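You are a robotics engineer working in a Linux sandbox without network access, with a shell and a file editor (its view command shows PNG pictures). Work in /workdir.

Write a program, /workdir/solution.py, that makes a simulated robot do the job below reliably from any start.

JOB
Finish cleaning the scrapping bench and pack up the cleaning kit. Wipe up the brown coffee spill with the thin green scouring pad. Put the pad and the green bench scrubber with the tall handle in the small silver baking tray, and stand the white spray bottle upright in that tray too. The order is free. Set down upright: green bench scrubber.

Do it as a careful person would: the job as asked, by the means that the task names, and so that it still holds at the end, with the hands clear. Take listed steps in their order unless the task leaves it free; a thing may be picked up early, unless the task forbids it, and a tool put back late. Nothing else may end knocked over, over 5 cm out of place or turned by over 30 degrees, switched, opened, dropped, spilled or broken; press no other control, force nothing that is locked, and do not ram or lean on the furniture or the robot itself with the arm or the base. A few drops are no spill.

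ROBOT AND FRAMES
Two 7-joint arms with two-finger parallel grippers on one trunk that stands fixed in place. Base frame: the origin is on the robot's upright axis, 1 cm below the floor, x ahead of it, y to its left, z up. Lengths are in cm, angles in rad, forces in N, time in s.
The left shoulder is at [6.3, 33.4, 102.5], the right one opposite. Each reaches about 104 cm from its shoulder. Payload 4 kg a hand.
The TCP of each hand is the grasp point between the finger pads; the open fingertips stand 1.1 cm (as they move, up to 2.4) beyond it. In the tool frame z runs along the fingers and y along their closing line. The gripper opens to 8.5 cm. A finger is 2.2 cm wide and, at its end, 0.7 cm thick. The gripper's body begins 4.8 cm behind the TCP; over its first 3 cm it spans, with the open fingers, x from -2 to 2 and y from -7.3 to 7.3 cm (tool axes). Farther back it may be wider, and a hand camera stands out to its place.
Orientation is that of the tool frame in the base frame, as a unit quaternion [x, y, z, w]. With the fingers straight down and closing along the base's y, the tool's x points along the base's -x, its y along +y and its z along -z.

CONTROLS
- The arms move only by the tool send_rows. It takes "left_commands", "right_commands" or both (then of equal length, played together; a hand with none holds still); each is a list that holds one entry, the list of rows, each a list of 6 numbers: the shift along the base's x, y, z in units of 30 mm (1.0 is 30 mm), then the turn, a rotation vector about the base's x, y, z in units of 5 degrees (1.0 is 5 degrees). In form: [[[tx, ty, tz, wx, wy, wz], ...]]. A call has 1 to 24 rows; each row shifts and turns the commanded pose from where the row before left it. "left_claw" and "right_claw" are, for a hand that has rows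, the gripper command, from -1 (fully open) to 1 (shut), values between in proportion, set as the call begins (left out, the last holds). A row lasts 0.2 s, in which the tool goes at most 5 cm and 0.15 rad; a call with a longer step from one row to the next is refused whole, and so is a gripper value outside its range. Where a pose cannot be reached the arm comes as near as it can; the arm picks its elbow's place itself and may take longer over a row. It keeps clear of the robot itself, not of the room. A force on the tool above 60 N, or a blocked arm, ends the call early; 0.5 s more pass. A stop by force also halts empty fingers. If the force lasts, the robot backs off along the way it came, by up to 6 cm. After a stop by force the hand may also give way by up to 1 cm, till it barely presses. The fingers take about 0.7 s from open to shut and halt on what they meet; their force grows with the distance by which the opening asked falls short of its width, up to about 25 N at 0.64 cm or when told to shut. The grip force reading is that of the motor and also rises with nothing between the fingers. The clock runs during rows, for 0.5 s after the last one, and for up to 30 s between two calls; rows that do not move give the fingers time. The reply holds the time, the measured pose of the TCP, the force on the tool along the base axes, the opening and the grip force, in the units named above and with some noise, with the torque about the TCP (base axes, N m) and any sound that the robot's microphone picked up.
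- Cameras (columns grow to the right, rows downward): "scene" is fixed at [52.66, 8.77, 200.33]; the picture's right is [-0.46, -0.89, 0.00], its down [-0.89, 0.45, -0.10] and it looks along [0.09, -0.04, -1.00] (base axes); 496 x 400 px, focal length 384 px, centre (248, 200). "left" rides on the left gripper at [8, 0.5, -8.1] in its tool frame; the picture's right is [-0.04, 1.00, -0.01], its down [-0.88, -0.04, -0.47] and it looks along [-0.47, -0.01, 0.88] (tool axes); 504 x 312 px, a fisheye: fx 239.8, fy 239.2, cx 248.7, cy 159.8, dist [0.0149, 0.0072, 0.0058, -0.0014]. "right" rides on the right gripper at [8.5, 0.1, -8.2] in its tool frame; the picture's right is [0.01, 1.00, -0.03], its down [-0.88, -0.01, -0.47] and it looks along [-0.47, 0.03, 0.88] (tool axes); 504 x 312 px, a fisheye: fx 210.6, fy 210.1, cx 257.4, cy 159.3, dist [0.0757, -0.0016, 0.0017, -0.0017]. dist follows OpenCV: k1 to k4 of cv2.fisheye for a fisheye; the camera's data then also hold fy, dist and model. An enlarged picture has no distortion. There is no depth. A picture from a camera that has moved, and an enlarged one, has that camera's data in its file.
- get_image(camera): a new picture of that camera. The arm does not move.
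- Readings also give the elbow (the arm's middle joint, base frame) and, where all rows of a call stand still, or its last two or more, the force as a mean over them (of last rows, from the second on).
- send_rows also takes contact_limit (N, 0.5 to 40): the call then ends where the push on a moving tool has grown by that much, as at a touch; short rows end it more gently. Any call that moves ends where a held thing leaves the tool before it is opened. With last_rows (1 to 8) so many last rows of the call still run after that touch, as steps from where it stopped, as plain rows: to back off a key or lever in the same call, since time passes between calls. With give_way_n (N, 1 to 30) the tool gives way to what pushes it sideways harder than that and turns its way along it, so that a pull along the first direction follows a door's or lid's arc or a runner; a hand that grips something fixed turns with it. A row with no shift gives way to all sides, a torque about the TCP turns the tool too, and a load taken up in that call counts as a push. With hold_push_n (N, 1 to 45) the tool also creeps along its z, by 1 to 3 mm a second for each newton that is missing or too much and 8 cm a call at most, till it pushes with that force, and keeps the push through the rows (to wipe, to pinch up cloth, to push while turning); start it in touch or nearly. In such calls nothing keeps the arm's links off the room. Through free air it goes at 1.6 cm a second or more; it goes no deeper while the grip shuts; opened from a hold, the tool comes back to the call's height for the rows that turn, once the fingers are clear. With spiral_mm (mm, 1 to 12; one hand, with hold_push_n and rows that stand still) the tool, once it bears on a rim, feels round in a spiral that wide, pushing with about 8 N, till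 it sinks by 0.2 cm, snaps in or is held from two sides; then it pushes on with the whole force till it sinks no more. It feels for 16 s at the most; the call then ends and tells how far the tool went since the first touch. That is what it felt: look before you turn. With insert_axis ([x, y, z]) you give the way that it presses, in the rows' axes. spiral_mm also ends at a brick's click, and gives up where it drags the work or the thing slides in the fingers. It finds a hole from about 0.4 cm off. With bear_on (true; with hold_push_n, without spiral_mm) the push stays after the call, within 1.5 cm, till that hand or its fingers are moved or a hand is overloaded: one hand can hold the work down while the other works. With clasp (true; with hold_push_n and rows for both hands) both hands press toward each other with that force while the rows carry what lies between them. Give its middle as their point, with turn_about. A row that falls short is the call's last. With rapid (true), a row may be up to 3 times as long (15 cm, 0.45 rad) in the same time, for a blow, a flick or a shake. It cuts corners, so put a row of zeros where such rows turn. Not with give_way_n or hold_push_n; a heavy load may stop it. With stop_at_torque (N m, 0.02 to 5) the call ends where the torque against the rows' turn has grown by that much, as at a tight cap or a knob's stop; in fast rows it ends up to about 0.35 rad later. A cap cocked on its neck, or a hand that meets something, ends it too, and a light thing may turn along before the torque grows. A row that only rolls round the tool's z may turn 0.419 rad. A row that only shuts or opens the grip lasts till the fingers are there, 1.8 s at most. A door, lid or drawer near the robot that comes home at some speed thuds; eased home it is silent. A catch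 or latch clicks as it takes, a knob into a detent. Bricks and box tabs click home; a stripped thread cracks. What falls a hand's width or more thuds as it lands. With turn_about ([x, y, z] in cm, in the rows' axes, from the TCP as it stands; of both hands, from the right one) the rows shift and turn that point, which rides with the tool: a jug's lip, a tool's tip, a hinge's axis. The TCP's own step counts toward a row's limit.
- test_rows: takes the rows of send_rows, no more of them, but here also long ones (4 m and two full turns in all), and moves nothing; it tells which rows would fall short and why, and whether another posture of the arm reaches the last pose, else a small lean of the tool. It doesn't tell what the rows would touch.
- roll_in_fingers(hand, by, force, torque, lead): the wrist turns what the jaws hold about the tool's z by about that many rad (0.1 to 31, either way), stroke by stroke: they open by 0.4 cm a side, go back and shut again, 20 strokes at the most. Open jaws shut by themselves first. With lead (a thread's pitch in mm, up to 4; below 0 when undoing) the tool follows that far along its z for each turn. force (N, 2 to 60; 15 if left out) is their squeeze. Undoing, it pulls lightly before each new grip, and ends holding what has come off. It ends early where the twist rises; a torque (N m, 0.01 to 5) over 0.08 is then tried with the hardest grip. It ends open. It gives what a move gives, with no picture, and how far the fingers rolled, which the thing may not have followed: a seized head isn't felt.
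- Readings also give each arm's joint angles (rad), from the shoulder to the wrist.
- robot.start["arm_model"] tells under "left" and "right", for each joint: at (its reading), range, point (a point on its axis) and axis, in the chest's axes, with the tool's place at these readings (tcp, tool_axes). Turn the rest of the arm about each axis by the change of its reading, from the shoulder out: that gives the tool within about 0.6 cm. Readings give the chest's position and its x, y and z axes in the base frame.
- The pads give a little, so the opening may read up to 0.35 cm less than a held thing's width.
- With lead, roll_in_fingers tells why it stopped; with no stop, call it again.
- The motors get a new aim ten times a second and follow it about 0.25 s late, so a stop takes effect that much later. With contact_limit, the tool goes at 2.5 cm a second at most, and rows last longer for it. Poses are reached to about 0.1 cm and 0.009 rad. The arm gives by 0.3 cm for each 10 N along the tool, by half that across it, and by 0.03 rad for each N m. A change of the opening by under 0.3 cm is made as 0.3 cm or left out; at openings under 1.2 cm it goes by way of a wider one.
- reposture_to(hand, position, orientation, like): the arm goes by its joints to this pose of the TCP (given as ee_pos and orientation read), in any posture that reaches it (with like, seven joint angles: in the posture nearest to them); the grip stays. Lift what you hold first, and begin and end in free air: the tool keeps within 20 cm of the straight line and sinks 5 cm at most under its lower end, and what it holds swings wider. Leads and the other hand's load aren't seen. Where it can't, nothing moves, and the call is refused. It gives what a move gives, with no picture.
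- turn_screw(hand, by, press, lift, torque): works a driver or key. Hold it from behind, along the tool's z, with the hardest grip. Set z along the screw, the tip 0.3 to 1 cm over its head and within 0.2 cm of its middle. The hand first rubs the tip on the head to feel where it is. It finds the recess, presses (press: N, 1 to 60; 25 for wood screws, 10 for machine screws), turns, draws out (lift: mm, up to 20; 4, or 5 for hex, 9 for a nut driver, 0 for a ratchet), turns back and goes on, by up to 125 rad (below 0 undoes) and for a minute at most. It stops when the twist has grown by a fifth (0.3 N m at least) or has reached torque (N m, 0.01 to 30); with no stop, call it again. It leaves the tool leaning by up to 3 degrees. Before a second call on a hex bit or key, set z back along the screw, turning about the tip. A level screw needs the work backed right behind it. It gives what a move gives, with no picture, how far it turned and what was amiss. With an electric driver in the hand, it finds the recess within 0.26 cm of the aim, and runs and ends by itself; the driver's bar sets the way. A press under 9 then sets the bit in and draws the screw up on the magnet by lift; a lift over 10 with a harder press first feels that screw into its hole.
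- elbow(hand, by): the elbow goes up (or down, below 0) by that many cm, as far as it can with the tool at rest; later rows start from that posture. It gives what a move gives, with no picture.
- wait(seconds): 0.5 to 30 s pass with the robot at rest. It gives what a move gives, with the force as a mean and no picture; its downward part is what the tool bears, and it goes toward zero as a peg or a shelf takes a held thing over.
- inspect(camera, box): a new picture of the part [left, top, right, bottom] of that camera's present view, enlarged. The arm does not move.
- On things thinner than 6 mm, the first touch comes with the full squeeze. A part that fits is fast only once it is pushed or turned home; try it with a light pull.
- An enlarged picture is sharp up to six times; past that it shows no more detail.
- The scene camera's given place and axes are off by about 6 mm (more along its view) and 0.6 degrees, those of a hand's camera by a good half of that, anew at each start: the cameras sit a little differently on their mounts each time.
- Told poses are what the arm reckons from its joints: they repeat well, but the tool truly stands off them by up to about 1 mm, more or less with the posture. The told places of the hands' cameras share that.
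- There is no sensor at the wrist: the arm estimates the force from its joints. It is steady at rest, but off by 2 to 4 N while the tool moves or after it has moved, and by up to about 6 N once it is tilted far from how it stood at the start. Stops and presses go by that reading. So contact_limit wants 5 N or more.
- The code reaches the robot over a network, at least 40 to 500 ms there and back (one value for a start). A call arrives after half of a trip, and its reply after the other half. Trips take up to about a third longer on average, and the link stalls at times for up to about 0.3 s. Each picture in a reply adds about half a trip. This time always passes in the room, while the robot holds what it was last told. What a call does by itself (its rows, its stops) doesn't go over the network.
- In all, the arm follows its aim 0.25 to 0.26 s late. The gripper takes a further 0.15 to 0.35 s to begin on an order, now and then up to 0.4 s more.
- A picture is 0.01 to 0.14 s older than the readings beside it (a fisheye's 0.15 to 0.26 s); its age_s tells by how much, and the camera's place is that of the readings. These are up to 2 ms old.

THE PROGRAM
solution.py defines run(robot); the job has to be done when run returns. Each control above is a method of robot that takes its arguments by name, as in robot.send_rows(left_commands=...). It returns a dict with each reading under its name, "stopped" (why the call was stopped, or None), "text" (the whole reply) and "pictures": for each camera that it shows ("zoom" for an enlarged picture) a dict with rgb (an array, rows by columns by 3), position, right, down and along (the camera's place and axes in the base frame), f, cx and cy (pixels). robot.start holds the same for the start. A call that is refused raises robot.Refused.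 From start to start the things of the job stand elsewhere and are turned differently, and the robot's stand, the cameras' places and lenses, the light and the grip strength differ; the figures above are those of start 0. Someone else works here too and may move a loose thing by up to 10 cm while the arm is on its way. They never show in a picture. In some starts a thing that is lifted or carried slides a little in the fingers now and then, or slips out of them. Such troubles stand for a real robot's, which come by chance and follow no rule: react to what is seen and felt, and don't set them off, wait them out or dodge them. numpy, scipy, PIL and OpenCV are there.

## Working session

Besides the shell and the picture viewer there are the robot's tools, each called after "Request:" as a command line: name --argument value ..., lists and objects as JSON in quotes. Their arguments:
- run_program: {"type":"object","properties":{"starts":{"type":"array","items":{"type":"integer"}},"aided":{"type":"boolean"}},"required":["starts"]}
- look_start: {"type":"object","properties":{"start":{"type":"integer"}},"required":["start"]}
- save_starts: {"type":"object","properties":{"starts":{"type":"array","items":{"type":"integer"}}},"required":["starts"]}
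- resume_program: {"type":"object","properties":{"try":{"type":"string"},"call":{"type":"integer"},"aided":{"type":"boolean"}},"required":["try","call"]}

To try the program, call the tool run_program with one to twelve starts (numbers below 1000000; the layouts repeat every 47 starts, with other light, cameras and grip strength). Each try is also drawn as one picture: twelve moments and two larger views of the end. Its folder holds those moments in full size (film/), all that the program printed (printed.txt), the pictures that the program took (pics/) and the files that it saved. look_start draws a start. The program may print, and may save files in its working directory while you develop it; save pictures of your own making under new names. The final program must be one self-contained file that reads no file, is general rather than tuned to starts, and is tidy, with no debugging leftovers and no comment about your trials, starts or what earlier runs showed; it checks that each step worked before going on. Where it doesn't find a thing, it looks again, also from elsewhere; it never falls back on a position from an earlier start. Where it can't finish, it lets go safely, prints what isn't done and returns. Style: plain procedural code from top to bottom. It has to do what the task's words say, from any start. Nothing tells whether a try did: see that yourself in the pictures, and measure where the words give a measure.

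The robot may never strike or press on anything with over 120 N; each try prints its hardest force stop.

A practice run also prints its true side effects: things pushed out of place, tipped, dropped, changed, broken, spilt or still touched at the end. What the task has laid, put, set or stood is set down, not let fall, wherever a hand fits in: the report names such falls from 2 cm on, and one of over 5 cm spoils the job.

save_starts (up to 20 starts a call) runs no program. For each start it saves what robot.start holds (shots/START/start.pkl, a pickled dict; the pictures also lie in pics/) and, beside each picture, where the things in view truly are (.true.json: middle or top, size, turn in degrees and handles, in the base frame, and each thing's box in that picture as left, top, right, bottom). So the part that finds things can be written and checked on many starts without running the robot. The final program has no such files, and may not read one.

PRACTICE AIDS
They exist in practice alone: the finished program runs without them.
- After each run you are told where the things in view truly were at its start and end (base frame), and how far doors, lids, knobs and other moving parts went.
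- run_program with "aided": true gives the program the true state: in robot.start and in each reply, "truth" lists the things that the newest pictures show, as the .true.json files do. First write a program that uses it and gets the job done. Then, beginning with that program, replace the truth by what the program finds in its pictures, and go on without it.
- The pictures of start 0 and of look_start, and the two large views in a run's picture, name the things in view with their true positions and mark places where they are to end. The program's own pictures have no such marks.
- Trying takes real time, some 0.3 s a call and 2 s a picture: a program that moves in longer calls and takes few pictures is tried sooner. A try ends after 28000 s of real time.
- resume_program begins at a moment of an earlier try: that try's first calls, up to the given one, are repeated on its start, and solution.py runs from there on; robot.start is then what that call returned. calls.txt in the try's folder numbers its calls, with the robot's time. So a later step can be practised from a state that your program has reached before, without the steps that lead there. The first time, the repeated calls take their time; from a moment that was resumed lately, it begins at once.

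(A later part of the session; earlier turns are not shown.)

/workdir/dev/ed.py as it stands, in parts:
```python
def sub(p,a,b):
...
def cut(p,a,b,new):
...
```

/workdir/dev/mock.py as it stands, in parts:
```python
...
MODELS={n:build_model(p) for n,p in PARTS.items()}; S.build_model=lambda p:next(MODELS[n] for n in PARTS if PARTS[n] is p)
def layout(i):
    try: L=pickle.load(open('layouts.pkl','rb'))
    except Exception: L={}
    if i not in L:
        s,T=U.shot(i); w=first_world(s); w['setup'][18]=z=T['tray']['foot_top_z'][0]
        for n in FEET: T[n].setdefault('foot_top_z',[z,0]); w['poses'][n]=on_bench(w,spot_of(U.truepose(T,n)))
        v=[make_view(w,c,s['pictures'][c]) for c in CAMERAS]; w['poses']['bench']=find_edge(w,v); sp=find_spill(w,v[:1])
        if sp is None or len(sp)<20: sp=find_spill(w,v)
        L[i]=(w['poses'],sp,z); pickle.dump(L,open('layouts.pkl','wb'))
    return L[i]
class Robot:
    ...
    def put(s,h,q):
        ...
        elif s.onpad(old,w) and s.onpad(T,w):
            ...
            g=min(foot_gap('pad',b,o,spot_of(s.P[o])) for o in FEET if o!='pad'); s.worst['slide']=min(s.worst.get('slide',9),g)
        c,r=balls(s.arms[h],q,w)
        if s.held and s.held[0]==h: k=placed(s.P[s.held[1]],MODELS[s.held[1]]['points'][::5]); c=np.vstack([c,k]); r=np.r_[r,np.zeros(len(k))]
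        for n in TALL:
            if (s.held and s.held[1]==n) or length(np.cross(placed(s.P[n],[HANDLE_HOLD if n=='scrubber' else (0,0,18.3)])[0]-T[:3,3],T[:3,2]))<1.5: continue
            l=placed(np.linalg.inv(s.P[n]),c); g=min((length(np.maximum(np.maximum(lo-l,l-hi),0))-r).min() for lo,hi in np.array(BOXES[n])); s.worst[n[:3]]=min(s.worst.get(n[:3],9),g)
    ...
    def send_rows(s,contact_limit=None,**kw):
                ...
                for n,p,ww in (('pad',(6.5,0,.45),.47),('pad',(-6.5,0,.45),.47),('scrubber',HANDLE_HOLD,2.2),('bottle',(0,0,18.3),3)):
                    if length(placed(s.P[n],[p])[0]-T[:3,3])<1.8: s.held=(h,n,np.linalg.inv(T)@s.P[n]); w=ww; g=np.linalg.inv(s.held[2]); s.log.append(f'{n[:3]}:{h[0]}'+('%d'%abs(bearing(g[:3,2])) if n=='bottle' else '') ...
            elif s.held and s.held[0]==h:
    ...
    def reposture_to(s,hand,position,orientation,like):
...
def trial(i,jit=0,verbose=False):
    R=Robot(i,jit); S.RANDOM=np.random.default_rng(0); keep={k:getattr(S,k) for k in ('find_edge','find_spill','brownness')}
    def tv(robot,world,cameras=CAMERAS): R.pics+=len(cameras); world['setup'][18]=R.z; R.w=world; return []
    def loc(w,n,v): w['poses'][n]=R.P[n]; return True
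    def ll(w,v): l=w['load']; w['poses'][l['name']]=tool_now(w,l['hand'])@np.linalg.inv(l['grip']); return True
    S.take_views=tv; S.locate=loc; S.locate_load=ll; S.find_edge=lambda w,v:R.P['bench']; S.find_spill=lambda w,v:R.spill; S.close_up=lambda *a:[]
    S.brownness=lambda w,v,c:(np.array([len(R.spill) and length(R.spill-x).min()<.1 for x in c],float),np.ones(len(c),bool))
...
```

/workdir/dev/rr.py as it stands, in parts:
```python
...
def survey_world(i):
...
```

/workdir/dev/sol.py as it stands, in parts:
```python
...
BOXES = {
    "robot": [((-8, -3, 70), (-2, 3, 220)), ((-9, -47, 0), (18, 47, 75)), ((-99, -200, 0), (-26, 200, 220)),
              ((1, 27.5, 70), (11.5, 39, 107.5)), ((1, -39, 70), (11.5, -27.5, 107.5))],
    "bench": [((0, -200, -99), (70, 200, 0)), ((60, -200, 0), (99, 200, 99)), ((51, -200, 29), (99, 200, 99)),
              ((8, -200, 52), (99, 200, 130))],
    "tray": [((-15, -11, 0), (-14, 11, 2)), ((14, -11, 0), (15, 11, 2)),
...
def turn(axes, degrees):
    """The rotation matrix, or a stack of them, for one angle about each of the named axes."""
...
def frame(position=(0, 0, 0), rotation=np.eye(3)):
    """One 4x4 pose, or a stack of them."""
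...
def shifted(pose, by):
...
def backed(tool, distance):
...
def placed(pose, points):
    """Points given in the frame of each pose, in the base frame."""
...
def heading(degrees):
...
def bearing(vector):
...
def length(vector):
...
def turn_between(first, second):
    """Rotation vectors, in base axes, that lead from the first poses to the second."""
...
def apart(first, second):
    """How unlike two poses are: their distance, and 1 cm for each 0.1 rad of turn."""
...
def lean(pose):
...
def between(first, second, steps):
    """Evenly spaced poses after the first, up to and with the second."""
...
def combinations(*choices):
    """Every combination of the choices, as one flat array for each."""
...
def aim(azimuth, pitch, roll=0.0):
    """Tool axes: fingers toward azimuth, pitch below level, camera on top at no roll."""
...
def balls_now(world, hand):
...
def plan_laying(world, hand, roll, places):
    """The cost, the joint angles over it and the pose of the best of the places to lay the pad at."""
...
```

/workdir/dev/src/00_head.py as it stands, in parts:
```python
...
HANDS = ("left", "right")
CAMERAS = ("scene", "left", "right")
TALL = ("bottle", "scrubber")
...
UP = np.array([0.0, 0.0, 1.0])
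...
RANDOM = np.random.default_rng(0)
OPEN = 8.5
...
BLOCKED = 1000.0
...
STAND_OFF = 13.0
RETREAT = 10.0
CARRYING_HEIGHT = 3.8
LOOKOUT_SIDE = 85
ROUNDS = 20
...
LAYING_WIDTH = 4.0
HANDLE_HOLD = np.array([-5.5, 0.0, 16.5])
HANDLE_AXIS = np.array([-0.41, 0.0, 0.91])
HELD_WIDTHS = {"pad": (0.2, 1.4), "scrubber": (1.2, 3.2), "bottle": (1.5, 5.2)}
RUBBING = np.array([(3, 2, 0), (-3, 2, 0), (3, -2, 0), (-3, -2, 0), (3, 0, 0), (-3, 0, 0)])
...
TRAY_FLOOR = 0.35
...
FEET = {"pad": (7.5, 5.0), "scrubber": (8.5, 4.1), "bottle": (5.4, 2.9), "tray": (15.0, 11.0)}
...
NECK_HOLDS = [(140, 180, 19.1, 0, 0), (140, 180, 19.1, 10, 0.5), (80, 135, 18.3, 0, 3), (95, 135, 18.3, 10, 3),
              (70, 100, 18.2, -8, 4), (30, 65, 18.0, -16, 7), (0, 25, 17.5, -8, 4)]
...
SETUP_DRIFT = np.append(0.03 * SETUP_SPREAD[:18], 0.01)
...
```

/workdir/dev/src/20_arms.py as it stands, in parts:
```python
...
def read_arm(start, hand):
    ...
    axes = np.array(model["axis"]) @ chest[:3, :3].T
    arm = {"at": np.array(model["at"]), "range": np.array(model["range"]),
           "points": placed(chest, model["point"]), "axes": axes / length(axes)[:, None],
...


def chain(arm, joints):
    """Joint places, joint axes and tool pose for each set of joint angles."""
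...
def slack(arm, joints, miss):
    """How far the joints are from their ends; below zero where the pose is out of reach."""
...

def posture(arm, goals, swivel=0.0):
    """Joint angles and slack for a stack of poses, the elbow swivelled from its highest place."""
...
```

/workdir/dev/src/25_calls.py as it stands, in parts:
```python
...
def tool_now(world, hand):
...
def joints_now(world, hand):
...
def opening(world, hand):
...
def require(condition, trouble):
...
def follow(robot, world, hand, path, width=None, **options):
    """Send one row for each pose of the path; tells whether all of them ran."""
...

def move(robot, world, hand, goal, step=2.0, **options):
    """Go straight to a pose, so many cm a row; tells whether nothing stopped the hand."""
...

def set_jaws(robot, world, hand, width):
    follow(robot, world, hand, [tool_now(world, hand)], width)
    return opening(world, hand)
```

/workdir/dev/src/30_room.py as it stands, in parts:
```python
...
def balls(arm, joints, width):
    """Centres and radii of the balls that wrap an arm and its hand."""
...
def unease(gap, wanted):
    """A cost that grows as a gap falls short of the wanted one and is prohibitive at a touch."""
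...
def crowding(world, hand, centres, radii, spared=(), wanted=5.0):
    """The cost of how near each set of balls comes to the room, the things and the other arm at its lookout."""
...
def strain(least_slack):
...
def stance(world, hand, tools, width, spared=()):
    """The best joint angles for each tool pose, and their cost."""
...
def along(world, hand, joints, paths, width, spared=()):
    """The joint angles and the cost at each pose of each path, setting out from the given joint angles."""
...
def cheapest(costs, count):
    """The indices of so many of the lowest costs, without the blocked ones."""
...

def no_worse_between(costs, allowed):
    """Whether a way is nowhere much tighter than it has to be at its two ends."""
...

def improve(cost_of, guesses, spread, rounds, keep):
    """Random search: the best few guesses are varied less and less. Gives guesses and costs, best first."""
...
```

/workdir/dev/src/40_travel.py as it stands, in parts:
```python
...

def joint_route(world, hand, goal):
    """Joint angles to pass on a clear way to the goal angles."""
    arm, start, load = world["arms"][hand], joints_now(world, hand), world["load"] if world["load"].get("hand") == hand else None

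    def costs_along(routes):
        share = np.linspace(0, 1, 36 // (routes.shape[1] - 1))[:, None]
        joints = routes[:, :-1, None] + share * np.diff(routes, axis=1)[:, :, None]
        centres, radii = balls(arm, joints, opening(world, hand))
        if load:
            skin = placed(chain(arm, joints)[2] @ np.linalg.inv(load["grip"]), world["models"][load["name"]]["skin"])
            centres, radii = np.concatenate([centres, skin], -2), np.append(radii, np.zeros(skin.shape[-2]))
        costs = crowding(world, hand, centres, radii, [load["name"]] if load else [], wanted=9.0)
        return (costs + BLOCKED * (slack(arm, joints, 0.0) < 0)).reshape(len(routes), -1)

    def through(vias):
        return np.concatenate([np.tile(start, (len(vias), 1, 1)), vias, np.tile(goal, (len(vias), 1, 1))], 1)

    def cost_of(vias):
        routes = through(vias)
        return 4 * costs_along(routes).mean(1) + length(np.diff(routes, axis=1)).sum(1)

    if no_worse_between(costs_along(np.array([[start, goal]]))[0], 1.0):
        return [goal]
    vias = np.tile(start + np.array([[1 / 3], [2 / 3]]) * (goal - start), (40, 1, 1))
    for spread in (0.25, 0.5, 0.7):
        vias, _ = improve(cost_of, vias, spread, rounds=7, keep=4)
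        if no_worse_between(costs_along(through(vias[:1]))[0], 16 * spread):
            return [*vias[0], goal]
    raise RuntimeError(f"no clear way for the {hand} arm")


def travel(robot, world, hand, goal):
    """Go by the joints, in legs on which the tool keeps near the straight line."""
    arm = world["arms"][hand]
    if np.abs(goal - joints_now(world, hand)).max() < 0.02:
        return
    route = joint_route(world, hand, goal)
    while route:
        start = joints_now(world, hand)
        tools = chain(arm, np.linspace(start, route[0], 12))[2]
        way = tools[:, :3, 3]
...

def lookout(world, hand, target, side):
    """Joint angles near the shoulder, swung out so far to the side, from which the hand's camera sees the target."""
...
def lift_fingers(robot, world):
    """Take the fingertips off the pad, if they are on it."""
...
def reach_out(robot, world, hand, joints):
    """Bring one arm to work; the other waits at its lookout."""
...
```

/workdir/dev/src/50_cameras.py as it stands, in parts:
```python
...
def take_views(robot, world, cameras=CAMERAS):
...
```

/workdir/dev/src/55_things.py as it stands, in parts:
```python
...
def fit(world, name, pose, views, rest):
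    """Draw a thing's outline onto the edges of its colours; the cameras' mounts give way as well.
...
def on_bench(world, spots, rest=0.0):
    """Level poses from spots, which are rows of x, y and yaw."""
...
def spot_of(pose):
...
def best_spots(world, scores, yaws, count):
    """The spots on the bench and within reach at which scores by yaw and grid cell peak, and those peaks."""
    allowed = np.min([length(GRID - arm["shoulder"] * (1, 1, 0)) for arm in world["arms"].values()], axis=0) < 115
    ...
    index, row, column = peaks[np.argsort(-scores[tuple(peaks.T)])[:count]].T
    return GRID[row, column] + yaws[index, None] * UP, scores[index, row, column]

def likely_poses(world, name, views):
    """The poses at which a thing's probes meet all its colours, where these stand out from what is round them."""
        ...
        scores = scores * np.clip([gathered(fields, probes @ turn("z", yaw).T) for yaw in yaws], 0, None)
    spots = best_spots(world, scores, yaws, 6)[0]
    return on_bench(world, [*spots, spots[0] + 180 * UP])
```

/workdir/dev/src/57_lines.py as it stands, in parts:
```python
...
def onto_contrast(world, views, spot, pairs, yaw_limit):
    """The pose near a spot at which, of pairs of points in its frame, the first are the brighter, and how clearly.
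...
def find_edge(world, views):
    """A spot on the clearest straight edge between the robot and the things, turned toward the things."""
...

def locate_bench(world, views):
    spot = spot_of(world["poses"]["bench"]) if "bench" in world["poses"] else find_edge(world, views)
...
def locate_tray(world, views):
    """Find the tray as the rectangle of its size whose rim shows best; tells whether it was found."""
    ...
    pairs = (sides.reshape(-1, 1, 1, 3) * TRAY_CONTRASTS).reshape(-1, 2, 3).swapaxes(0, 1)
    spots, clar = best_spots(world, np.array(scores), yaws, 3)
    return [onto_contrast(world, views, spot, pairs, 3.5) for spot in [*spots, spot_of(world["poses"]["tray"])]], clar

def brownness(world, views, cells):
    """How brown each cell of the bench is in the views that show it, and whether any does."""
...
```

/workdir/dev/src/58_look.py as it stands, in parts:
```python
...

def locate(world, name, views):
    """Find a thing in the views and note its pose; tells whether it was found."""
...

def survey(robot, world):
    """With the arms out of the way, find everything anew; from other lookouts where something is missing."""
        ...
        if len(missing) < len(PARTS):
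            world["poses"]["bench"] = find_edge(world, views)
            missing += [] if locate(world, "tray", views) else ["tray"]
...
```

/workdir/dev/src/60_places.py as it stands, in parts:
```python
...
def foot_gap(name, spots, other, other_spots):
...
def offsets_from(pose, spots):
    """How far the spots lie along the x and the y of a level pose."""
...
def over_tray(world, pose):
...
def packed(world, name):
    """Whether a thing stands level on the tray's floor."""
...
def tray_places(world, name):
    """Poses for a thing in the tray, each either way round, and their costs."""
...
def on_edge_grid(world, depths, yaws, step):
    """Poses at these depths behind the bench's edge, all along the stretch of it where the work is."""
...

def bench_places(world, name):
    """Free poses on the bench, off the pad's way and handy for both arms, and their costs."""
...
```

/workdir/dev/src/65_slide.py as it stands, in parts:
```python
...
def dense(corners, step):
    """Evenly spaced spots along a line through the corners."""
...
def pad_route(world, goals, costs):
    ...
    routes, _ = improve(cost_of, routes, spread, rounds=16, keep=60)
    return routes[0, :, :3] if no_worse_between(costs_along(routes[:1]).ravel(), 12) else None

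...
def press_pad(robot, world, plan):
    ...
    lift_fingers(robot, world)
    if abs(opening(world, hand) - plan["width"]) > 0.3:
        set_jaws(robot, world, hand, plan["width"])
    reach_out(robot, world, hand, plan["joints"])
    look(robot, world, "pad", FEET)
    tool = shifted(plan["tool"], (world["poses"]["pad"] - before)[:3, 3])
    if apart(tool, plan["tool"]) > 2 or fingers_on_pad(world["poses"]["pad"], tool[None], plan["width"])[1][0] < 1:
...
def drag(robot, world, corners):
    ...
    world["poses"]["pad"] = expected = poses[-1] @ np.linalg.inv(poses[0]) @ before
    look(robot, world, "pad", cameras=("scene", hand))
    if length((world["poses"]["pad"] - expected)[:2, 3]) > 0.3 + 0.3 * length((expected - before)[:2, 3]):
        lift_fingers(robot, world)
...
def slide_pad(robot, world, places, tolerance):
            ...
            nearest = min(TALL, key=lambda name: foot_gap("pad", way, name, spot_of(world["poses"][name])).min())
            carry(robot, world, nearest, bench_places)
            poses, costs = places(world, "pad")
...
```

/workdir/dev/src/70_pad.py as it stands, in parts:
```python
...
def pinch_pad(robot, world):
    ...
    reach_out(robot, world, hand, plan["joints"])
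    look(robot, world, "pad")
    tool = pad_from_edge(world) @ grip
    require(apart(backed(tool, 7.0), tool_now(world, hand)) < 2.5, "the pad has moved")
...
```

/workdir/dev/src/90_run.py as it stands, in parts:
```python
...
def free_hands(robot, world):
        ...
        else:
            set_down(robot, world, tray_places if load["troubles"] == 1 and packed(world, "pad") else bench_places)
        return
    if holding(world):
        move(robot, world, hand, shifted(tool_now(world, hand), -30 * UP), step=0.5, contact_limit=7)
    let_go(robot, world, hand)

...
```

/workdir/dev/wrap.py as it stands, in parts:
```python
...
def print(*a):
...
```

```bash
cd /workdir/dev && python - <<'E'
from ed import *
# ---- tray
cut('57_lines.py','    spots, clar = best_spots','def brownness','''    known = world["poses"].get("tray")
    spots = list(best_spots(world, np.array(scores), yaws, 3)) + ([] if known is None else [spot_of(known)])
    pose, _ = max((onto_contrast(world, views, spot, pairs, 3.5) for spot in spots), key=lambda found: found[1])
    pose, clarity = onto_contrast(world, views, spot_of(pose), pairs, 2.1)
    if clarity > 0.2:
        world["poses"]["tray"] = pose if known is None or apart(known, pose) > 1.2 else between(known, pose, 2)[0]
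    return clarity > 0.2


''')
sub('55_things.py','''peak, and those peaks."""''','''peak."""''')
sub('55_things.py','yaws[index, None] * UP, scores[index, row, column]','yaws[index, None] * UP')
sub('55_things.py','best_spots(world, scores, yaws, 6)[0]','best_spots(world, scores, yaws, 6)')
cut('58_look.py','def locate(','def survey','''def best_of(fits):
    return max(fits, key=lambda fitted: fitted["evidence"])


def locate(world, name, views):
    """Find a thing in the views and note its pose; tells whether it was found."""
    if name == "tray":
        return locate_tray(world, views)
    if world["load"].get("name") == name:
        return locate_load(world, views)
    fits = [fit(world, name, pose, views, TRAY_FLOOR * over_tray(world, pose)) for pose in likely_poses(world, name, views)]
    least = 0.4
    if name in world["poses"]:
        known = on_bench(world, spot_of(world["poses"][name]))
        unmoved = fit(world, name, known, views, TRAY_FLOOR * over_tray(world, known))
        if unmoved["evidence"] + 12 > best_of(fits)["evidence"]:
            fits, least = [unmoved], 0.33
    found = best_of(fits)
    leaning = fit(world, name, found["pose"], views, None)
    if lean(leaning["pose"]) > 3.5 and leaning["match"] > found["match"] + 0.05 and leaning["evidence"] > found["evidence"] + 15:
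        found = leaning
    if found["match"] > 0.48:
        world["setup"], world["doubt"] = found["setup"], found["doubt"] + np.diag(SETUP_DRIFT ** 2)
    if found["match"] > least:
        world["poses"][name] = found["pose"]
    return found["match"] > least


def locate_load(world, views):
    """See how the held thing sits in the fingers; tells whether that shows."""
    load, name = world["load"], world["load"]["name"]
    tool = tool_now(world, load["hand"])
    world["poses"][name] = tool @ np.linalg.inv(load["grip"])
    found = fit(world, name, world["poses"][name], views, None)
    if found["match"] < 0.5 and name in TALL:
        sunk, swung = combinations((0, 2.5, 5), (-36, -18, 0, 18, 36))
        guesses = tool @ frame(rotation=turn("y", swung[:, None])) @ np.linalg.inv(load["grip"])
        found = best_of([fit(world, name, pose, views, None) for pose in shifted(guesses, -sunk[:, None] * UP)])
        found = fit(world, name, found["pose"], views, None)
    if found["match"] > 0.33:
        world["poses"][name], load["grip"] = found["pose"], np.linalg.inv(found["pose"]) @ tool
    return found["match"] > 0.33


def look(robot, world, needed, also=(), cameras=CAMERAS):
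    """Find the needed thing anew, and the others as far as they show; tells whether the needed one was found."""
    views = take_views(robot, world, cameras)
    found = locate(world, needed, views)
    for name in also:
        if name != needed:
            locate(world, name, views)
    return found


''')
sub('58_look.py','world["poses"]["bench"] = find_edge(world, views)','locate_bench(world, views)')
sub('65_slide.py','''    look(robot, world, "pad", FEET)
''','''    require(look(robot, world, "pad", FEET), "the pad is out of sight")
''')
sub('65_slide.py','''    look(robot, world, "pad", cameras=("scene", hand))
''','''    require(look(robot, world, "pad", cameras=("scene", hand)), "the pad is out of sight")
''')
sub('70_pad.py','''    look(robot, world, "pad")
''','''    require(look(robot, world, "pad"), "the pad is out of sight")
''')
# ---- torque
sub('00_head.py','''HANDLE_HOLD = np.array([-5.5, 0.0, 16.5])
''','''HANDLE_TOP = np.array([-6.87, 0.0, 19.6])
''')
sub('00_head.py','''HELD_WIDTHS =''','''CLEAR_WIDTHS = {"scrubber": 5.6, "bottle": OPEN}
# Weights in N: of the things, and of the arm as it bears on its elbow, its wrist and its TCP.
WEIGHTS = {"scrubber": 2.5, "bottle": 8.0}
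ARM_WEIGHTS = np.array([19.4, 19.0, 11.4])
SHOULDER_TORQUE = 34.3
HELD_WIDTHS =''')
sub('20_arms.py','''def posture(''','''def spare_torque(arm, joints, weight):
    """How many N m the shoulder's motor has left with this weight in the hand."""
    points, axes, tool = chain(arm, joints)
    levers = np.stack([points[..., 3, :], points[..., 5, :], tool[..., :3, 3]], -1) - arm["shoulder"][:, None]
    moment = np.cross(levers @ (ARM_WEIGHTS + (0, 0, weight)), UP) / 100
    return arm["torque"] - np.abs((moment * axes[..., 1, :]).sum(-1))


def posture(''')
sub('20_arms.py','''"range": np.array(model["range"]),''','''"range": np.array(model["range"]), "torque": SHOULDER_TORQUE,''')
# ---- travel
cut('40_travel.py','def joint_route','def lookout','''def joint_route(world, hand, goal):
    """Joint angles to pass on a clear way to the goal angles."""
    arm, start = world["arms"][hand], joints_now(world, hand)
    carried = [world["load"]["name"]] if world["load"].get("hand") == hand else []

    def costs_along(routes):
        share = np.linspace(0, 1, 36 // (routes.shape[1] - 1))[:, None]
        joints = routes[:, :-1, None] + share * np.diff(routes, axis=1)[:, :, None]
        centres, radii = balls(arm, joints, opening(world, hand))
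        for name in carried:
            skin = placed(chain(arm, joints)[2] @ np.linalg.inv(world["load"]["grip"]), world["models"][name]["skin"][:8])
            centres, radii = np.concatenate([centres, skin], -2), np.append(radii, np.zeros(8))
        costs = crowding(world, hand, centres, radii, carried, wanted=9.0) + strain(slack(arm, joints, 0.0)) / 3
        return costs.reshape(len(routes), -1)

    def through(vias):
        return np.concatenate([np.tile(start, (len(vias), 1, 1)), vias, np.tile(goal, (len(vias), 1, 1))], 1)

    def cost_of(vias):
        routes = through(vias)
        costs, legs = costs_along(routes), length(np.diff(routes, axis=1))
        return 2 * costs.mean(1) + worsening(costs).max(1) + legs.sum(1)

    if worsening(costs_along(np.array([[start, goal]]))).max() < 1.0:
        return [goal]
    straight = np.tile(start + np.array([[1 / 3], [2 / 3]]) * (goal - start), (32, 1, 1))
    for spread in (0.25, 0.5, 0.8):
        vias, _ = improve(cost_of, straight, spread, rounds=22, keep=3)
        if worsening(costs_along(through(vias[:1]))).max() < 16 * spread:
            return [*vias[0], goal]
    raise RuntimeError(f"no clear way for the {hand} arm")


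def travel(robot, world, hand, goal):
    """Go by the joints, in legs on which the tool keeps near the straight line."""
    arm, start = world["arms"][hand], joints_now(world, hand)
    if np.abs(goal - start).max() < 0.2 and apart(chain(arm, goal)[2], tool_now(world, hand)) < 0.6:
        return
    route = joint_route(world, hand, goal)
    while route:
        start = joints_now(world, hand)
        tools = chain(arm, np.linspace(start, route[0], 12))[2]
        way = tools[:, :3, 3]
        if length(way - np.linspace(way[0], way[-1], 12)).max() > 14 or way[:, 2].min() < way[[0, -1], 2].min() - 3:
            route.insert(0, (start + route[0]) / 2)
            continue
        try:
            world["readings"] = robot.reposture_to(
                hand=hand, position=way[-1].tolist(), like=route[0].tolist(),
                orientation=Rotation.from_matrix(tools[-1, :3, :3]).as_quat().tolist())
        except robot.Refused:
            require(np.abs(route[0] - start).max() > 0.3, f"the {hand} arm finds no way on")
            route.insert(0, (start + route[0]) / 2)
            continue
        require(not world["readings"]["stopped"], f"the {hand} arm was stopped on its way")
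        route.pop(0)


''')
cut('30_room.py','def no_worse_between','def improve','''def worsening(costs):
    """By how much the costs along each way exceed what they have to be, coming from its two ends."""
    onward, backward = (np.minimum.accumulate(costs[..., ::way], axis=-1)[..., ::way] for way in (1, -1))
    return costs - np.maximum(onward, backward)


''')
sub('65_slide.py','no_worse_between(costs_along(routes[:1]).ravel(), 12)','worsening(costs_along(routes[:1]).ravel()).max() < 12')
E
cat > src/62_carry.py <<'E'

# ---------------------------------------------------------------- planning to carry the scrubber and the bottle

def grips_for(name):
    """Tool poses in a thing's frame from which to hold it, and their costs.

    The hold is near the fingertips, since the fingers curl round what lies deeper between them.
    """
    if name == "bottle":
        azimuth, height, pitch, costs = np.array([(angle, *hold[2:]) for hold in NECK_HOLDS
                                                  for angle in np.arange(-180, 180, 7.5)
                                                  if hold[0] <= abs(angle) <= hold[1]]).T
        return backed(frame(height[:, None] * UP, aim(azimuth, pitch)), 0.95), costs
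    azimuth, pitch = combinations(np.arange(0, 360, 10), (8, 20, 35, 50))
    fingers = aim(azimuth, pitch)[:, :, 2]
    closing = np.cross(fingers, HANDLE_AXIS)
    across = length(closing)
    closing /= across[:, None]
    below_top = np.interp(across, (0.65, 0.85), (4.0, 6.5))[:, None]
    grips = frame(HANDLE_TOP - below_top * HANDLE_AXIS, np.stack([np.cross(closing, fingers), closing, fingers], -1))
    return backed(grips, 1.15)[across > 0.65], (((pitch - 20) / 30) ** 2 + 8 * (1 - across))[across > 0.65]


def within_strength(arm, name, joints):
    """The tool poses, nearer to the shoulder if need be, at which the arm can lift what it has gripped."""
    tools = chain(arm, joints)[2]
    lacking = np.maximum(1.0 - spare_torque(arm, joints, WEIGHTS[name]), 0)
    return shifted(tools, 2.4 * lacking[..., None] * heading(bearing(arm["shoulder"] - tools[..., :3, 3])))


def arrival_costs(world, hand, name, tools, costs):
    """The costs, with those added of holding a thing at these tool poses and of drawing the open hand back."""
    joints, there = stance(world, hand, tools, CLEAR_WIDTHS[name], [name])
    costs = costs + there + unease(spare_torque(world["arms"][hand], joints, WEIGHTS[name]), 2.5)
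    chosen, totals = cheapest(costs, 150), np.full(len(tools), 2 * BLOCKED)
    totals[chosen] = costs[chosen] + stance(world, hand, backed(tools[chosen], RETREAT), CLEAR_WIDTHS[name], [name])[1]
    return totals


def plan_way(world, hand, name, joints, grips, costs, places):
    """Of the holds that these joint angles have on a thing, the best one, with its low way to the best place."""
    arm, (poses, place_costs) = world["arms"][hand], places
    hold, place = combinations(np.arange(len(grips)), np.arange(len(poses)))
    starts, ends = chain(arm, joints)[2][hold], poses[place] @ grips[hold]
    costs = costs[hold] + place_costs[place] + np.sqrt(apart(starts, ends))
    chosen = cheapest(arrival_costs(world, hand, name, ends, costs), 16)
    if not len(chosen):
        return None
    chosen, detour = combinations(chosen, np.arange(len(DETOURS)))
    hold, place, starts, ends, costs = (values[chosen] for values in (hold, place, starts, ends, costs))
    upright = on_bench(world, spot_of(starts @ np.linalg.inv(grips[hold])), CARRYING_HEIGHT) @ grips[hold]
    lifted = shifted(upright, (starts - upright)[:, :3, 3] * (1, 1, 0))
    over = shifted(ends, (lifted - ends)[:, :3, 3] * UP)
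    via = shifted(between(lifted, over, 2)[:, 0], DETOURS[detour, :1] * heading(DETOURS[detour, 1]))
    ways = np.concatenate([lifted[:, None], between(lifted, via, 9), between(via, over, 9)], 1)
    trail, way_costs = along(world, hand, joints[hold], ways, 3.0, [name])
    skin = placed(ways @ np.linalg.inv(grips[hold])[:, None], world["models"][name]["skin"])
    way_costs += crowding(world, hand, skin, 0.0, [name, "bench", "tray", "pad"])
    way_costs += unease(spare_torque(arm, trail, WEIGHTS[name]) + 0.5, 1.5)
    leaving = np.concatenate([ends[:, None], between(ends, backed(ends, RETREAT), 3)], 1)
    costs += way_costs[:, 1:].max(1) + 2 * way_costs[:, 1:].mean(1) + DETOURS[detour, 0] / 6
    costs += along(world, hand, trail[:, -1], leaving, CLEAR_WIDTHS[name], [name])[1].max(1)
    best = costs.argmin()
    plan = {"cost": costs[best], "hold": hold[best], "place": poses[place[best]],
            "stops": np.array([lifted[best], via[best], over[best]])}
    return plan if plan["cost"] < BLOCKED else None


def best_plan(plans):
    return min(filter(None, plans), key=lambda plan: plan["cost"], default=None)


def plan_carry(world, name, places):
    """The hand, hold and way that bring a thing to one of the places best, or None."""
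    grips, liking = grips_for(name)
    tools, width, plans = world["poses"][name] @ grips, CLEAR_WIDTHS[name], []
    for hand in HANDS:
        joints, costs = stance(world, hand, backed(tools, STAND_OFF), width)
        trail, entering = along(world, hand, joints, between(backed(tools, STAND_OFF), tools, 4), width, [name])
        drawn = within_strength(world["arms"][hand], name, trail[:, -1])
        trail, drawing = along(world, hand, trail[:, -1], between(tools, drawn, 2), 3.0, [name])
        distance = length((drawn - tools)[:, :3, 3])
        costs += liking + np.maximum(entering.max(1), drawing.max(1)) + distance
        costs += (distance > 0.5) * foot_crowding(world, name, spot_of(drawn @ np.linalg.inv(grips)), 3.0)
        costs += 3 * np.sqrt(np.abs(joints - joints_now(world, hand)).max(1))
        chosen = cheapest(costs, 50)
        if len(chosen) and len(places[0]):
            plan = plan_way(world, hand, name, trail[chosen, -1], grips[chosen], costs[chosen], places)
            best = plan and chosen[plan["hold"]]
            plans.append(plan and {**plan, "name": name, "hand": hand, "joints": joints[best], "grip": grips[best]})
    return best_plan(plans)


def stopover_places(world, name):
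    """Free poses on the bench from which a hand can take a thing on into the tray, and their costs."""
    (poses, costs), (goals, goal_costs), (grips, liking) = bench_places(world, name), tray_places(world, name), grips_for(name)
    onward = np.full(len(poses), BLOCKED)
    for hand in HANDS:
        arriving = arrival_costs(world, hand, name, (goals[:, None] @ grips).reshape(-1, 4, 4),
                                 (goal_costs[:, None] + liking).ravel()).reshape(-1, len(grips)).min(0, initial=BLOCKED)
        for grip in cheapest(arriving, 8):
            onward = np.minimum(onward, arrival_costs(world, hand, name, poses @ grips[grip], arriving[grip]))
    return poses, costs + onward


def plan_packing(world, name):
    """The best way to carry a thing into the tray or, failing that, to a place for taking a new hold; or None."""
    for places in (tray_places, stopover_places):
        plan = plan_carry(world, name, places(world, name))
        if plan:
            return {**plan, "places": places}
    return None


def plan_both(world):
    """The best first carry when both tall things are still to be packed, counting what it leaves for the second."""
    plans = []
    for first, second in (TALL, TALL[::-1]):
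        poses, costs = tray_places(world, first)
        for _ in range(4):
            plan = plan_carry(world, first, (poses, costs))
            if plan is None or plans and plan["cost"] + 40 > best_plan(plans)["cost"]:
                break
            costs = costs + BLOCKED * (length((poses - plan["place"])[:, :3, 3]) < 4)
            rest = plan_packing({**world, "poses": {**world["poses"], first: plan["place"]}}, second)
            if rest:
                plans.append({**plan, "cost": plan["cost"] + rest["cost"], "places": tray_places})
    return best_plan(plans) or plan_packing(world, TALL[0]) or plan_packing(world, TALL[1])


# ---------------------------------------------------------------- carrying the scrubber and the bottle

def holding(world):
    load = world["load"]
    return bool(load) and opening(world, load["hand"]) > HELD_WIDTHS[load["name"]][0]


def shut_on(robot, world, hand, name, pose):
    """Shut the jaws on a thing at this pose; tells whether they hold it."""
    least, most = HELD_WIDTHS[name]
    if least < set_jaws(robot, world, hand, 0.0) < most:
        world["load"] = {"hand": hand, "name": name, "grip": np.linalg.inv(pose) @ tool_now(world, hand)}
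    return bool(world["load"])


def touch_down(robot, world, hand, tool, force):
    """Lower the hand to about this pose, till it bears on something; gives how far above the pose that is."""
    move(robot, world, hand, shifted(tool, 1.3 * UP), step=0.7)
    for _ in range(2):
        move(robot, world, hand, shifted(tool, -1.0 * UP), step=0.25, contact_limit=force)
        above = (tool_now(world, hand) - tool)[2, 3]
        if above < 0.5:
            break
    return above


def let_go(robot, world, hand, width):
    """Open the jaws round a thing that stands, and draw them back."""
    world["load"] = {}
    set_jaws(robot, world, hand, min(opening(world, hand) + 1.5, width))
    set_jaws(robot, world, hand, min(width, OPEN))
    move(robot, world, hand, backed(tool_now(world, hand), RETREAT), step=1.5)


def favouring(world, plan):
    """The places that a plan chose from, as they are now, with a liking for the one it chose."""
    poses, costs = plan["places"](world, plan["name"])
    return poses, costs + np.minimum(2 * apart(poses, plan["place"]), 30)


def pick_up(robot, world, plan):
    """Close in on a thing in steps, with a look after each since it may have been moved; grip it and lift it."""
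    name, hand = plan["name"], plan["hand"]
    lift_fingers(robot, world)
    set_jaws(robot, world, hand, CLEAR_WIDTHS[name])
    reach_out(robot, world, hand, plan["joints"])
    stand_off = tool_now(world, hand)
    require(look(robot, world, name, FEET), f"the {name} is out of sight")
    require(apart(backed(world["poses"][name] @ plan["grip"], STAND_OFF), stand_off) < 2.5, f"the {name} has moved")
    for distance in (5.0, 0.0):
        if not (move(robot, world, hand, backed(world["poses"][name] @ plan["grip"], distance), step=1.5)
                and look(robot, world, name, cameras=("scene", hand))
                and apart(backed(world["poses"][name] @ plan["grip"], distance), tool_now(world, hand)) < 1.2):
            move(robot, world, hand, stand_off)
            raise RuntimeError(f"the {name} is not where it was")
    if not shut_on(robot, world, hand, name, world["poses"][name]):
        let_go(robot, world, hand, CLEAR_WIDTHS[name])
        raise RuntimeError(f"the jaws missed the {name}")
    arm, height = world["arms"][hand], tool_now(world, hand)[2, 3]
    for _ in range(3):
        drawn = within_strength(arm, name, joints_now(world, hand))
        if apart(drawn, tool_now(world, hand)) > 0.7:
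            move(robot, world, hand, shifted(tool_now(world, hand), UP), step=0.5)
            move(robot, world, hand, shifted(drawn, (tool_now(world, hand) - drawn)[2, 3] * UP), step=0.5)
        move(robot, world, hand, shifted(drawn, (height + CARRYING_HEIGHT - drawn[2, 3]) * UP), step=0.7)
        if tool_now(world, hand)[2, 3] > height + CARRYING_HEIGHT - 1.0:
            return
        arm["torque"] -= 1.0 + max(spare_torque(arm, joints_now(world, hand), WEIGHTS[name]), 0)
    raise RuntimeError(f"the {hand} arm does not lift the {name}")


def set_down(robot, world, plan):
    """Carry the held thing to its place, seeing every so often that it hangs right, and stand it there."""
    load, hand, name = world["load"], world["load"]["hand"], world["load"]["name"]
    for count in range(14):
        require(holding(world), f"the {name} slipped out of the fingers")
        require(look(robot, world, name, FEET), f"the {name} is out of sight")
        way = plan_way(world, hand, name, joints_now(world, hand)[None], load["grip"][None], np.zeros(1),
                       favouring(world, plan))
        require(way, f"there is no way to carry the {name}")
        lifted, via, over = way["stops"]
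        if apart(over, tool_now(world, hand)) > 1.5 + count / 6:
            path = np.concatenate([steps(tool_now(world, hand), lifted, 0.7), steps(lifted, via), steps(via, over)])
            follow(robot, world, hand, np.array_split(path, len(path) // ROWS_BETWEEN_LOOKS + 1)[0])
            continue
        move(robot, world, hand, over, step=0.7)
        if touch_down(robot, world, hand, way["place"] @ load["grip"], 5) < 0.7:
            world["poses"][name] = tool_now(world, hand) @ np.linalg.inv(load["grip"])
            let_go(robot, world, hand, CLEAR_WIDTHS[name])
            return
        move(robot, world, hand, over, step=0.7)
    raise RuntimeError(f"the {name} does not come down on its place")


def carry(robot, world, plan):
    pick_up(robot, world, plan)
    set_down(robot, world, plan)


def set_aside(robot, world, name):
    plan = plan_carry(world, name, bench_places(world, name))
    require(plan, f"no hand can take the {name}")
    carry(robot, world, {**plan, "places": bench_places})


def pack_tall(robot, world, names):
    """Bring one of these things on toward the tray; if the other tall one bars that, it is taken out again."""
    plan = plan_both(world) if len(names) == 2 else plan_packing(world, names[0])
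    if plan:
        carry(robot, world, plan)
    else:
        set_aside(robot, world, RANDOM.choice([name for name in TALL if [name] != names]))

E
python - <<'E'
from ed import *
cut('25_calls.py','def move(','def set_jaws','''def steps(first, second, step=2.0):
    """The poses of the rows that lead straight from one pose to another, so many cm a row."""
    rows = max(length(second[:3, 3] - first[:3, 3]) / step, length(turn_between(first, second)) / 0.08, 1)
    return between(first, second, int(np.ceil(rows)))


def move(robot, world, hand, goal, step=2.0, **options):
    """Go straight to a pose; tells whether nothing stopped the hand."""
    return follow(robot, world, hand, steps(tool_now(world, hand), goal, step), **options)


''')
sub('25_calls.py','''    follow(robot, world, hand, [tool_now(world, hand)], width)
''','''    if abs(opening(world, hand) - width) > 0.25:
        follow(robot, world, hand, [tool_now(world, hand)], width)
''')
sub('65_slide.py','''    if abs(opening(world, hand) - plan["width"]) > 0.3:
        set_jaws(robot, world, hand, plan["width"])
''','''    set_jaws(robot, world, hand, plan["width"])
''')
sub('65_slide.py','carry(robot, world, nearest, bench_places)','set_aside(robot, world, nearest)')
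sub('00_head.py','CARRYING_HEIGHT = 3.8\n','''CARRYING_HEIGHT = 4.4
ROWS_BETWEEN_LOOKS = 13
# How far, and toward which bearing, the middle of a carry may leave the straight line.
DETOURS = np.array([(0, 0)] + [(far, angle + 3 * far) for far in (9, 19) for angle in range(0, 360, 60)])
''')
cut('60_places.py','def bench_places',None,'''def foot_crowding(world, name, spots, wanted):
    return sum(unease(foot_gap(name, spots, other, spot_of(world["poses"][other])) - wanted / 6, wanted)
               for other in FEET if other != name)


def bench_places(world, name):
    """Free poses on the bench, off the pad's way and handy for both arms, and their costs."""
    poses = on_edge_grid(world, np.arange(12, 50, 6), np.arange(0, 360, 30), 6)
    spots = spot_of(poses)
    costs = foot_crowding(world, name, spots, 12.0)
    if not packed(world, "pad"):
        pad, bench = spot_of(world["poses"]["pad"]), world["poses"]["bench"]
        via = world["spill"].mean(0) if len(world["spill"]) else pad
        way = dense([pad, via, via - offsets_from(bench, via)[0] * bench[:3, 0]], 3.0)
        costs += unease(length((spots[:, None] - way)[..., :2]).min(1) - 15, 15)
    costs += sum(((length(poses[:, :3, 3] - arm["shoulder"]) - 70) / 12) ** 2 for arm in world["arms"].values())
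    chosen = cheapest(costs, 72)
    return poses[chosen], costs[chosen]

''')
sub('90_run.py','''            set_down(robot, world, tray_places if load["troubles"] == 1 and packed(world, "pad") else bench_places)
''','''            places = tray_places if load["troubles"] == 1 and packed(world, "pad") else bench_places
            set_down(robot, world, {"name": load["name"], "places": places, "place": world["poses"][load["name"]]})
''')
sub('90_run.py','let_go(robot, world, hand)','let_go(robot, world, hand, OPEN)')
s=open('mock.py').read()
s=s.replace("HANDLE_HOLD if n=='scrubber' else (0,0,18.3)])[0]-T[:3,3],T[:3,2]))<1.5","HANDLE_HOLD if n=='scrubber' else (0,0,18.3)])[0]-T[:3,3],T[:3,2]))<2")
s=s.replace("def layout(i):","HANDLE_HOLD=HANDLE_TOP-5.2*HANDLE_AXIS\ndef layout(i):").replace("T[:3,3])<1.8","T[:3,3])<2.2")
s=s.replace("S.find_edge=lambda w,v:R.P['bench']","S.locate_bench=lambda w,v:w['poses'].update(bench=R.P['bench'])").replace("('find_edge',","('locate_bench',").replace("w['poses']['bench']=find_edge(w,v)","locate_bench(w,v)")
s=s.replace("def loc(w,n,v): w['poses'][n]=R.P[n]; return True","def loc(w,n,v):\n        if w['load'].get('name')==n: return ll(w,v)\n        w['poses'][n]=R.P[n]; return True")
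s=s.replace("        c,r=balls(s.arms[h],q,w)\n","        c,r=balls(s.arms[h],q,w)\n        if s.held and s.held[0]==h and s.held[1] in TALL and s.P[s.held[1]][2,3]>s.z+1.5: s.worst['tq']=min(s.worst.get('tq',9),1+spare_torque(s.arms[h],q,WEIGHTS[s.held[1]]))\n")
open('mock.py','w').write(s)
E
cat > mk.sh <<'E'
#!/bin/bash
# mk.sh "list of starts" "jitters"
cd /workdir/dev
OMP_NUM_THREADS=1 timeout 560 python mock.py "list($1)[::2]" "${2:-[0]}" > m_a.txt 2>&1 &
sleep 1
OMP_NUM_THREADS=1 timeout 560 python mock.py "list($1)[1::2]" "${2:-[0]}" > m_b.txt 2>&1
wait; cat m_a.txt m_b.txt | cut -c1-230
E
chmod +x mk.sh; ./mk.sh "range(4)"
```

```text
0/0 t252 cpu8 pics86 drag78 gap1.4  | pad:l bot:r22 scr:r Done
2/0 t279 cpu7 pics80 drag66 gap1.4  | pad:l bot:r179 scr:l Done
1/0 t309 cpu12 pics103 drag75 gap1.4  | pad:l bot:l82 scr:l scr:l Done
3/0 t279 cpu7 pics84 drag71 gap1.4  | pad:r bot:r22 scr:r Done
```

```bash
cd /workdir/dev && time ./mk.sh "range(4,30)"
```

```text
4/0 t297 cpu9 pics100 drag73 gap1.4  | pad:l scr:l bot:r82 bot:l97 Done
6/0 t284 cpu7 pics88 drag87 gap1.4  | pad:l bot:r97 scr:l Done
8/0 t265 cpu7 pics75 drag64 gap1.4  | pad:r bot:r172 scr:l Done
10/0 t288 cpu9 pics94 drag61 gap1.4 LIMIT0.0 | pad:l scr:r bot:r82 bot:l97 Done
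12/0 t109 cpu6 pics62 drag67 gap-60.9  | Trouble: there is no place to slide the pad to Trouble: there is no place to slide the pad to Trouble: there is no place to slide the pad to Trouble: there is no place to slide the pad to T
14/0 t603 cpu39 pics228 drag70 gap-23.6  | pad:l bot:l82 scr:r scr:l scr:l scr:l scr:l scr:l scr:l
16/0 t284 cpu7 pics86 drag75 gap1.4  | pad:r bot:r179 scr:r Done
18/0 t240 cpu6 pics81 drag68 gap1.4  | pad:l bot:l82 scr:r Done
20/0 t237 cpu6 pics72 drag65 gap1.4  | pad:l bot:l172 scr:l Done
22/0 t263 cpu6 pics69 drag70 gap1.4 scr0.1 | pad:l bot:l112 scr:r Done
24/0 t253 cpu7 pics78 drag72 gap1.4  | pad:l bot:r135 scr:l Done
26/0 t319 cpu9 pics104 drag91 gap1.4  | pad:l scr:l bot:r172 bot:l97 Done
28/0 t288 cpu7 pics83 drag89 gap1.4  | pad:l bot:r22 scr:l Done
5/0 t267 cpu8 pics80 drag81 gap1.4  | pad:r scr:l bot:r89 Done
7/0 t250 cpu6 pics75 drag63 gap1.4  | pad:l bot:l127 scr:l Done
9/0 t247 cpu6 pics81 drag59 gap1.4  | pad:l bot:l97 scr:r Done
11/0 t307 cpu11 pics96 drag91 gap1.4  | pad:r scr:l bot:r22 bot:r104 Done
13/0 t270 cpu7 pics77 drag74 gap1.4  | pad:l bot:l22 scr:r Done
15/0 t313 cpu8 pics86 drag86 gap1.4  | pad:r scr:r bot:r97 Done
17/0 t271 cpu7 pics78 drag68 gap1.4  | pad:l bot:l7 scr:r Done
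19/0 t261 cpu7 pics83 drag77 gap1.4 slide1.0 | pad:l bot:r142 scr:r Done
21/0 t288 cpu8 pics82 drag87 gap1.4 slide0.6 | pad:l bot:r142 scr:l Done
23/0 t276 cpu7 pics80 drag79 gap1.4  | pad:r bot:r119 scr:r Done
25/0 t275 cpu7 pics82 drag90 gap1.4  | pad:l bot:r82 scr:l Done
27/0 t334 cpu12 pics101 drag90 gap1.4  | pad:l bot:l74 scr:l scr:r Done
29/0 t245 cpu8 pics77 drag68 gap1.4  | pad:l bot:l120 scr:l Done
real	2m8.264s
user	3m46.580s
sys	0m3.223s
```

```bash
cd /workdir/dev && cat >> mock.py <<'E'
def draw(w,P=None,k=3):
    P=P or w['poses']; im=np.full((int(125*k),int(190*k),3),255,np.uint8); px=lambda p:np.round(np.stack([(75-p[...,1])*k,(120-p[...,0])*k],-1)).astype(np.int32)
    for n in P:
        for lo,hi in BOXES[n]: cv2.polylines(im,[px(placed(P[n],[(lo[0],lo[1],0),(hi[0],lo[1],0),(hi[0],hi[1],0),(lo[0],hi[1],0)]))],True,{'pad':(0,120,0),'scrubber':(0,200,150),'bottle':(200,100,0)}.get(n,(90,90,90)))
    for h in HANDS:
        for c,r in zip(*balls_now(w,h)): cv2.circle(im,tuple(int(x) for x in px(c)),int(r*k),(200,200,255))
        cv2.circle(im,tuple(int(x) for x in px(w['arms'][h]['shoulder'])),80*k,(0,0,255))
    return im
E
cat > t6.py <<'E'
from mock import *
S.ROUNDS=8
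ims=[]
for i in (12,14,4,10):
    R=trial(i); w=R.w; ims.append(draw(w))
    if i==12:
        pl=tray_places(w,'pad'); print(spot_of(pl[0]),pl[1])
        for h in HANDS:
            for roll in (90,-90): print(h,roll,[int(plan_laying(w,h,roll,(pl[0][j:j+1],pl[1][j:j+1]))['cost']) for j in range(len(pl[0]))])
cv2.imwrite('/tmp/v.png',np.vstack([np.hstack(ims[:2]),np.hstack(ims[2:])]))
E
OMP_NUM_THREADS=1 python t6.py
```

```text
12/0 t109 cpu3 pics26 drag67 gap-60.9  | Trouble: there is no place to slide the pad to Trouble: there is no place to slide the pad to Trouble: there is no place to slide the pad to Trouble: there is no place to slide the pad to Not done: the pad does not stand in the tray Not done: the bottle does not stand in the tray Not done: the scrubber does not stand in the tray
[[  79.6    3.1 -133. ]
 [  91.2    5.2 -133. ]
 [  84.3   -2.1 -133. ]
 [  86.1    9.9 -133. ]
 [  79.4   -2.3  -43. ]
 [  91.    10.1  -43. ]
 [  91.3    9.8  -43. ]
 [  79.1   -2.   -43. ]
 [  79.7   -2.6  -43. ]
 [  90.7   10.4  -43. ]
 [  79.6    3.1   47. ]
 [  91.2    5.2   47. ]
 [  84.3   -2.1   47. ]
 [  86.1    9.9   47. ]
 [  79.4   -2.3  137. ]
 [  91.    10.1  137. ]
 [  91.3    9.8  137. ]
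 [  79.1   -2.   137. ]
 [  79.7   -2.6  137. ]
 [  90.7   10.4  137. ]] [10.2 10.2 10.2 10.2 18.5 18.5 18.5 18.5 18.5 18.5 10.2 10.2 10.2 10.2 18.5 18.5 18.5 18.5 18.5 18.5]
left 90 [1132, 1132, 1132, 1132, 1877, 1877, 1474, 2280, 1474, 2280, 8500, 3656, 7329, 3240, 2157, 1144, 1144, 1149, 2195, 1144]
left -90 [7202, 5200, 7270, 4449, 1877, 8580, 8258, 2280, 1474, 8909, 2741, 4037, 1134, 3165, 1141, 11099, 11802, 1141, 1141, 10395]
right 90 [1133, 1133, 1133, 1133, 2862, 1144, 1143, 3241, 2527, 1144, 2271, 1133, 2877, 1137, 4891, 7149, 7010, 4958, 4821, 7280]
right -90 [4131, 4018, 1146, 4462, 3715, 3193, 2917, 3383, 4047, 3471, 2271, 1136, 2877, 1133, 1141, 1143, 1144, 1141, 1141, 1143]
14/0 t243 cpu10 pics72 drag70 gap-23.6  | pad:l bot:l82 scr:r Not done: the scrubber does not stand in the tray
4/0 t248 cpu7 pics75 drag73 gap-21.9  | pad:l scr:l bot:r82 Not done: the bottle does not stand in the tray
10/0 t241 cpu8 pics72 drag61 gap-25.0  | pad:l scr:r bot:r82 Not done: the bottle does not stand in the tray
```

View /tmp/v.png

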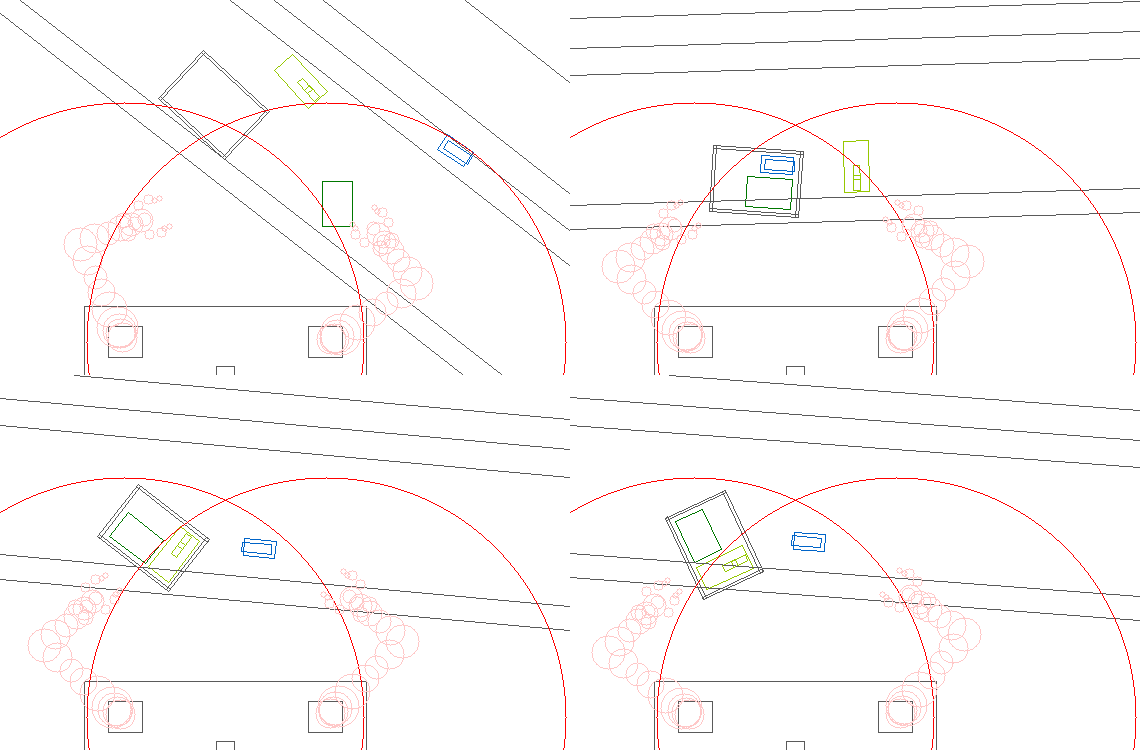

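```bash
cd /workdir/dev && python - <<'E'
from rr import *
w,v,T=survey_world(12)
cv2.imwrite('/tmp/v2.png',np.hstack([cv2.resize(x['lens']['rgb'][:,:,::-1],None,fx=400/x['lens']['rgb'].shape[0],fy=400/x['lens']['rgb'].shape[0]) for x in v]))
E
```

```text
(no output)
```

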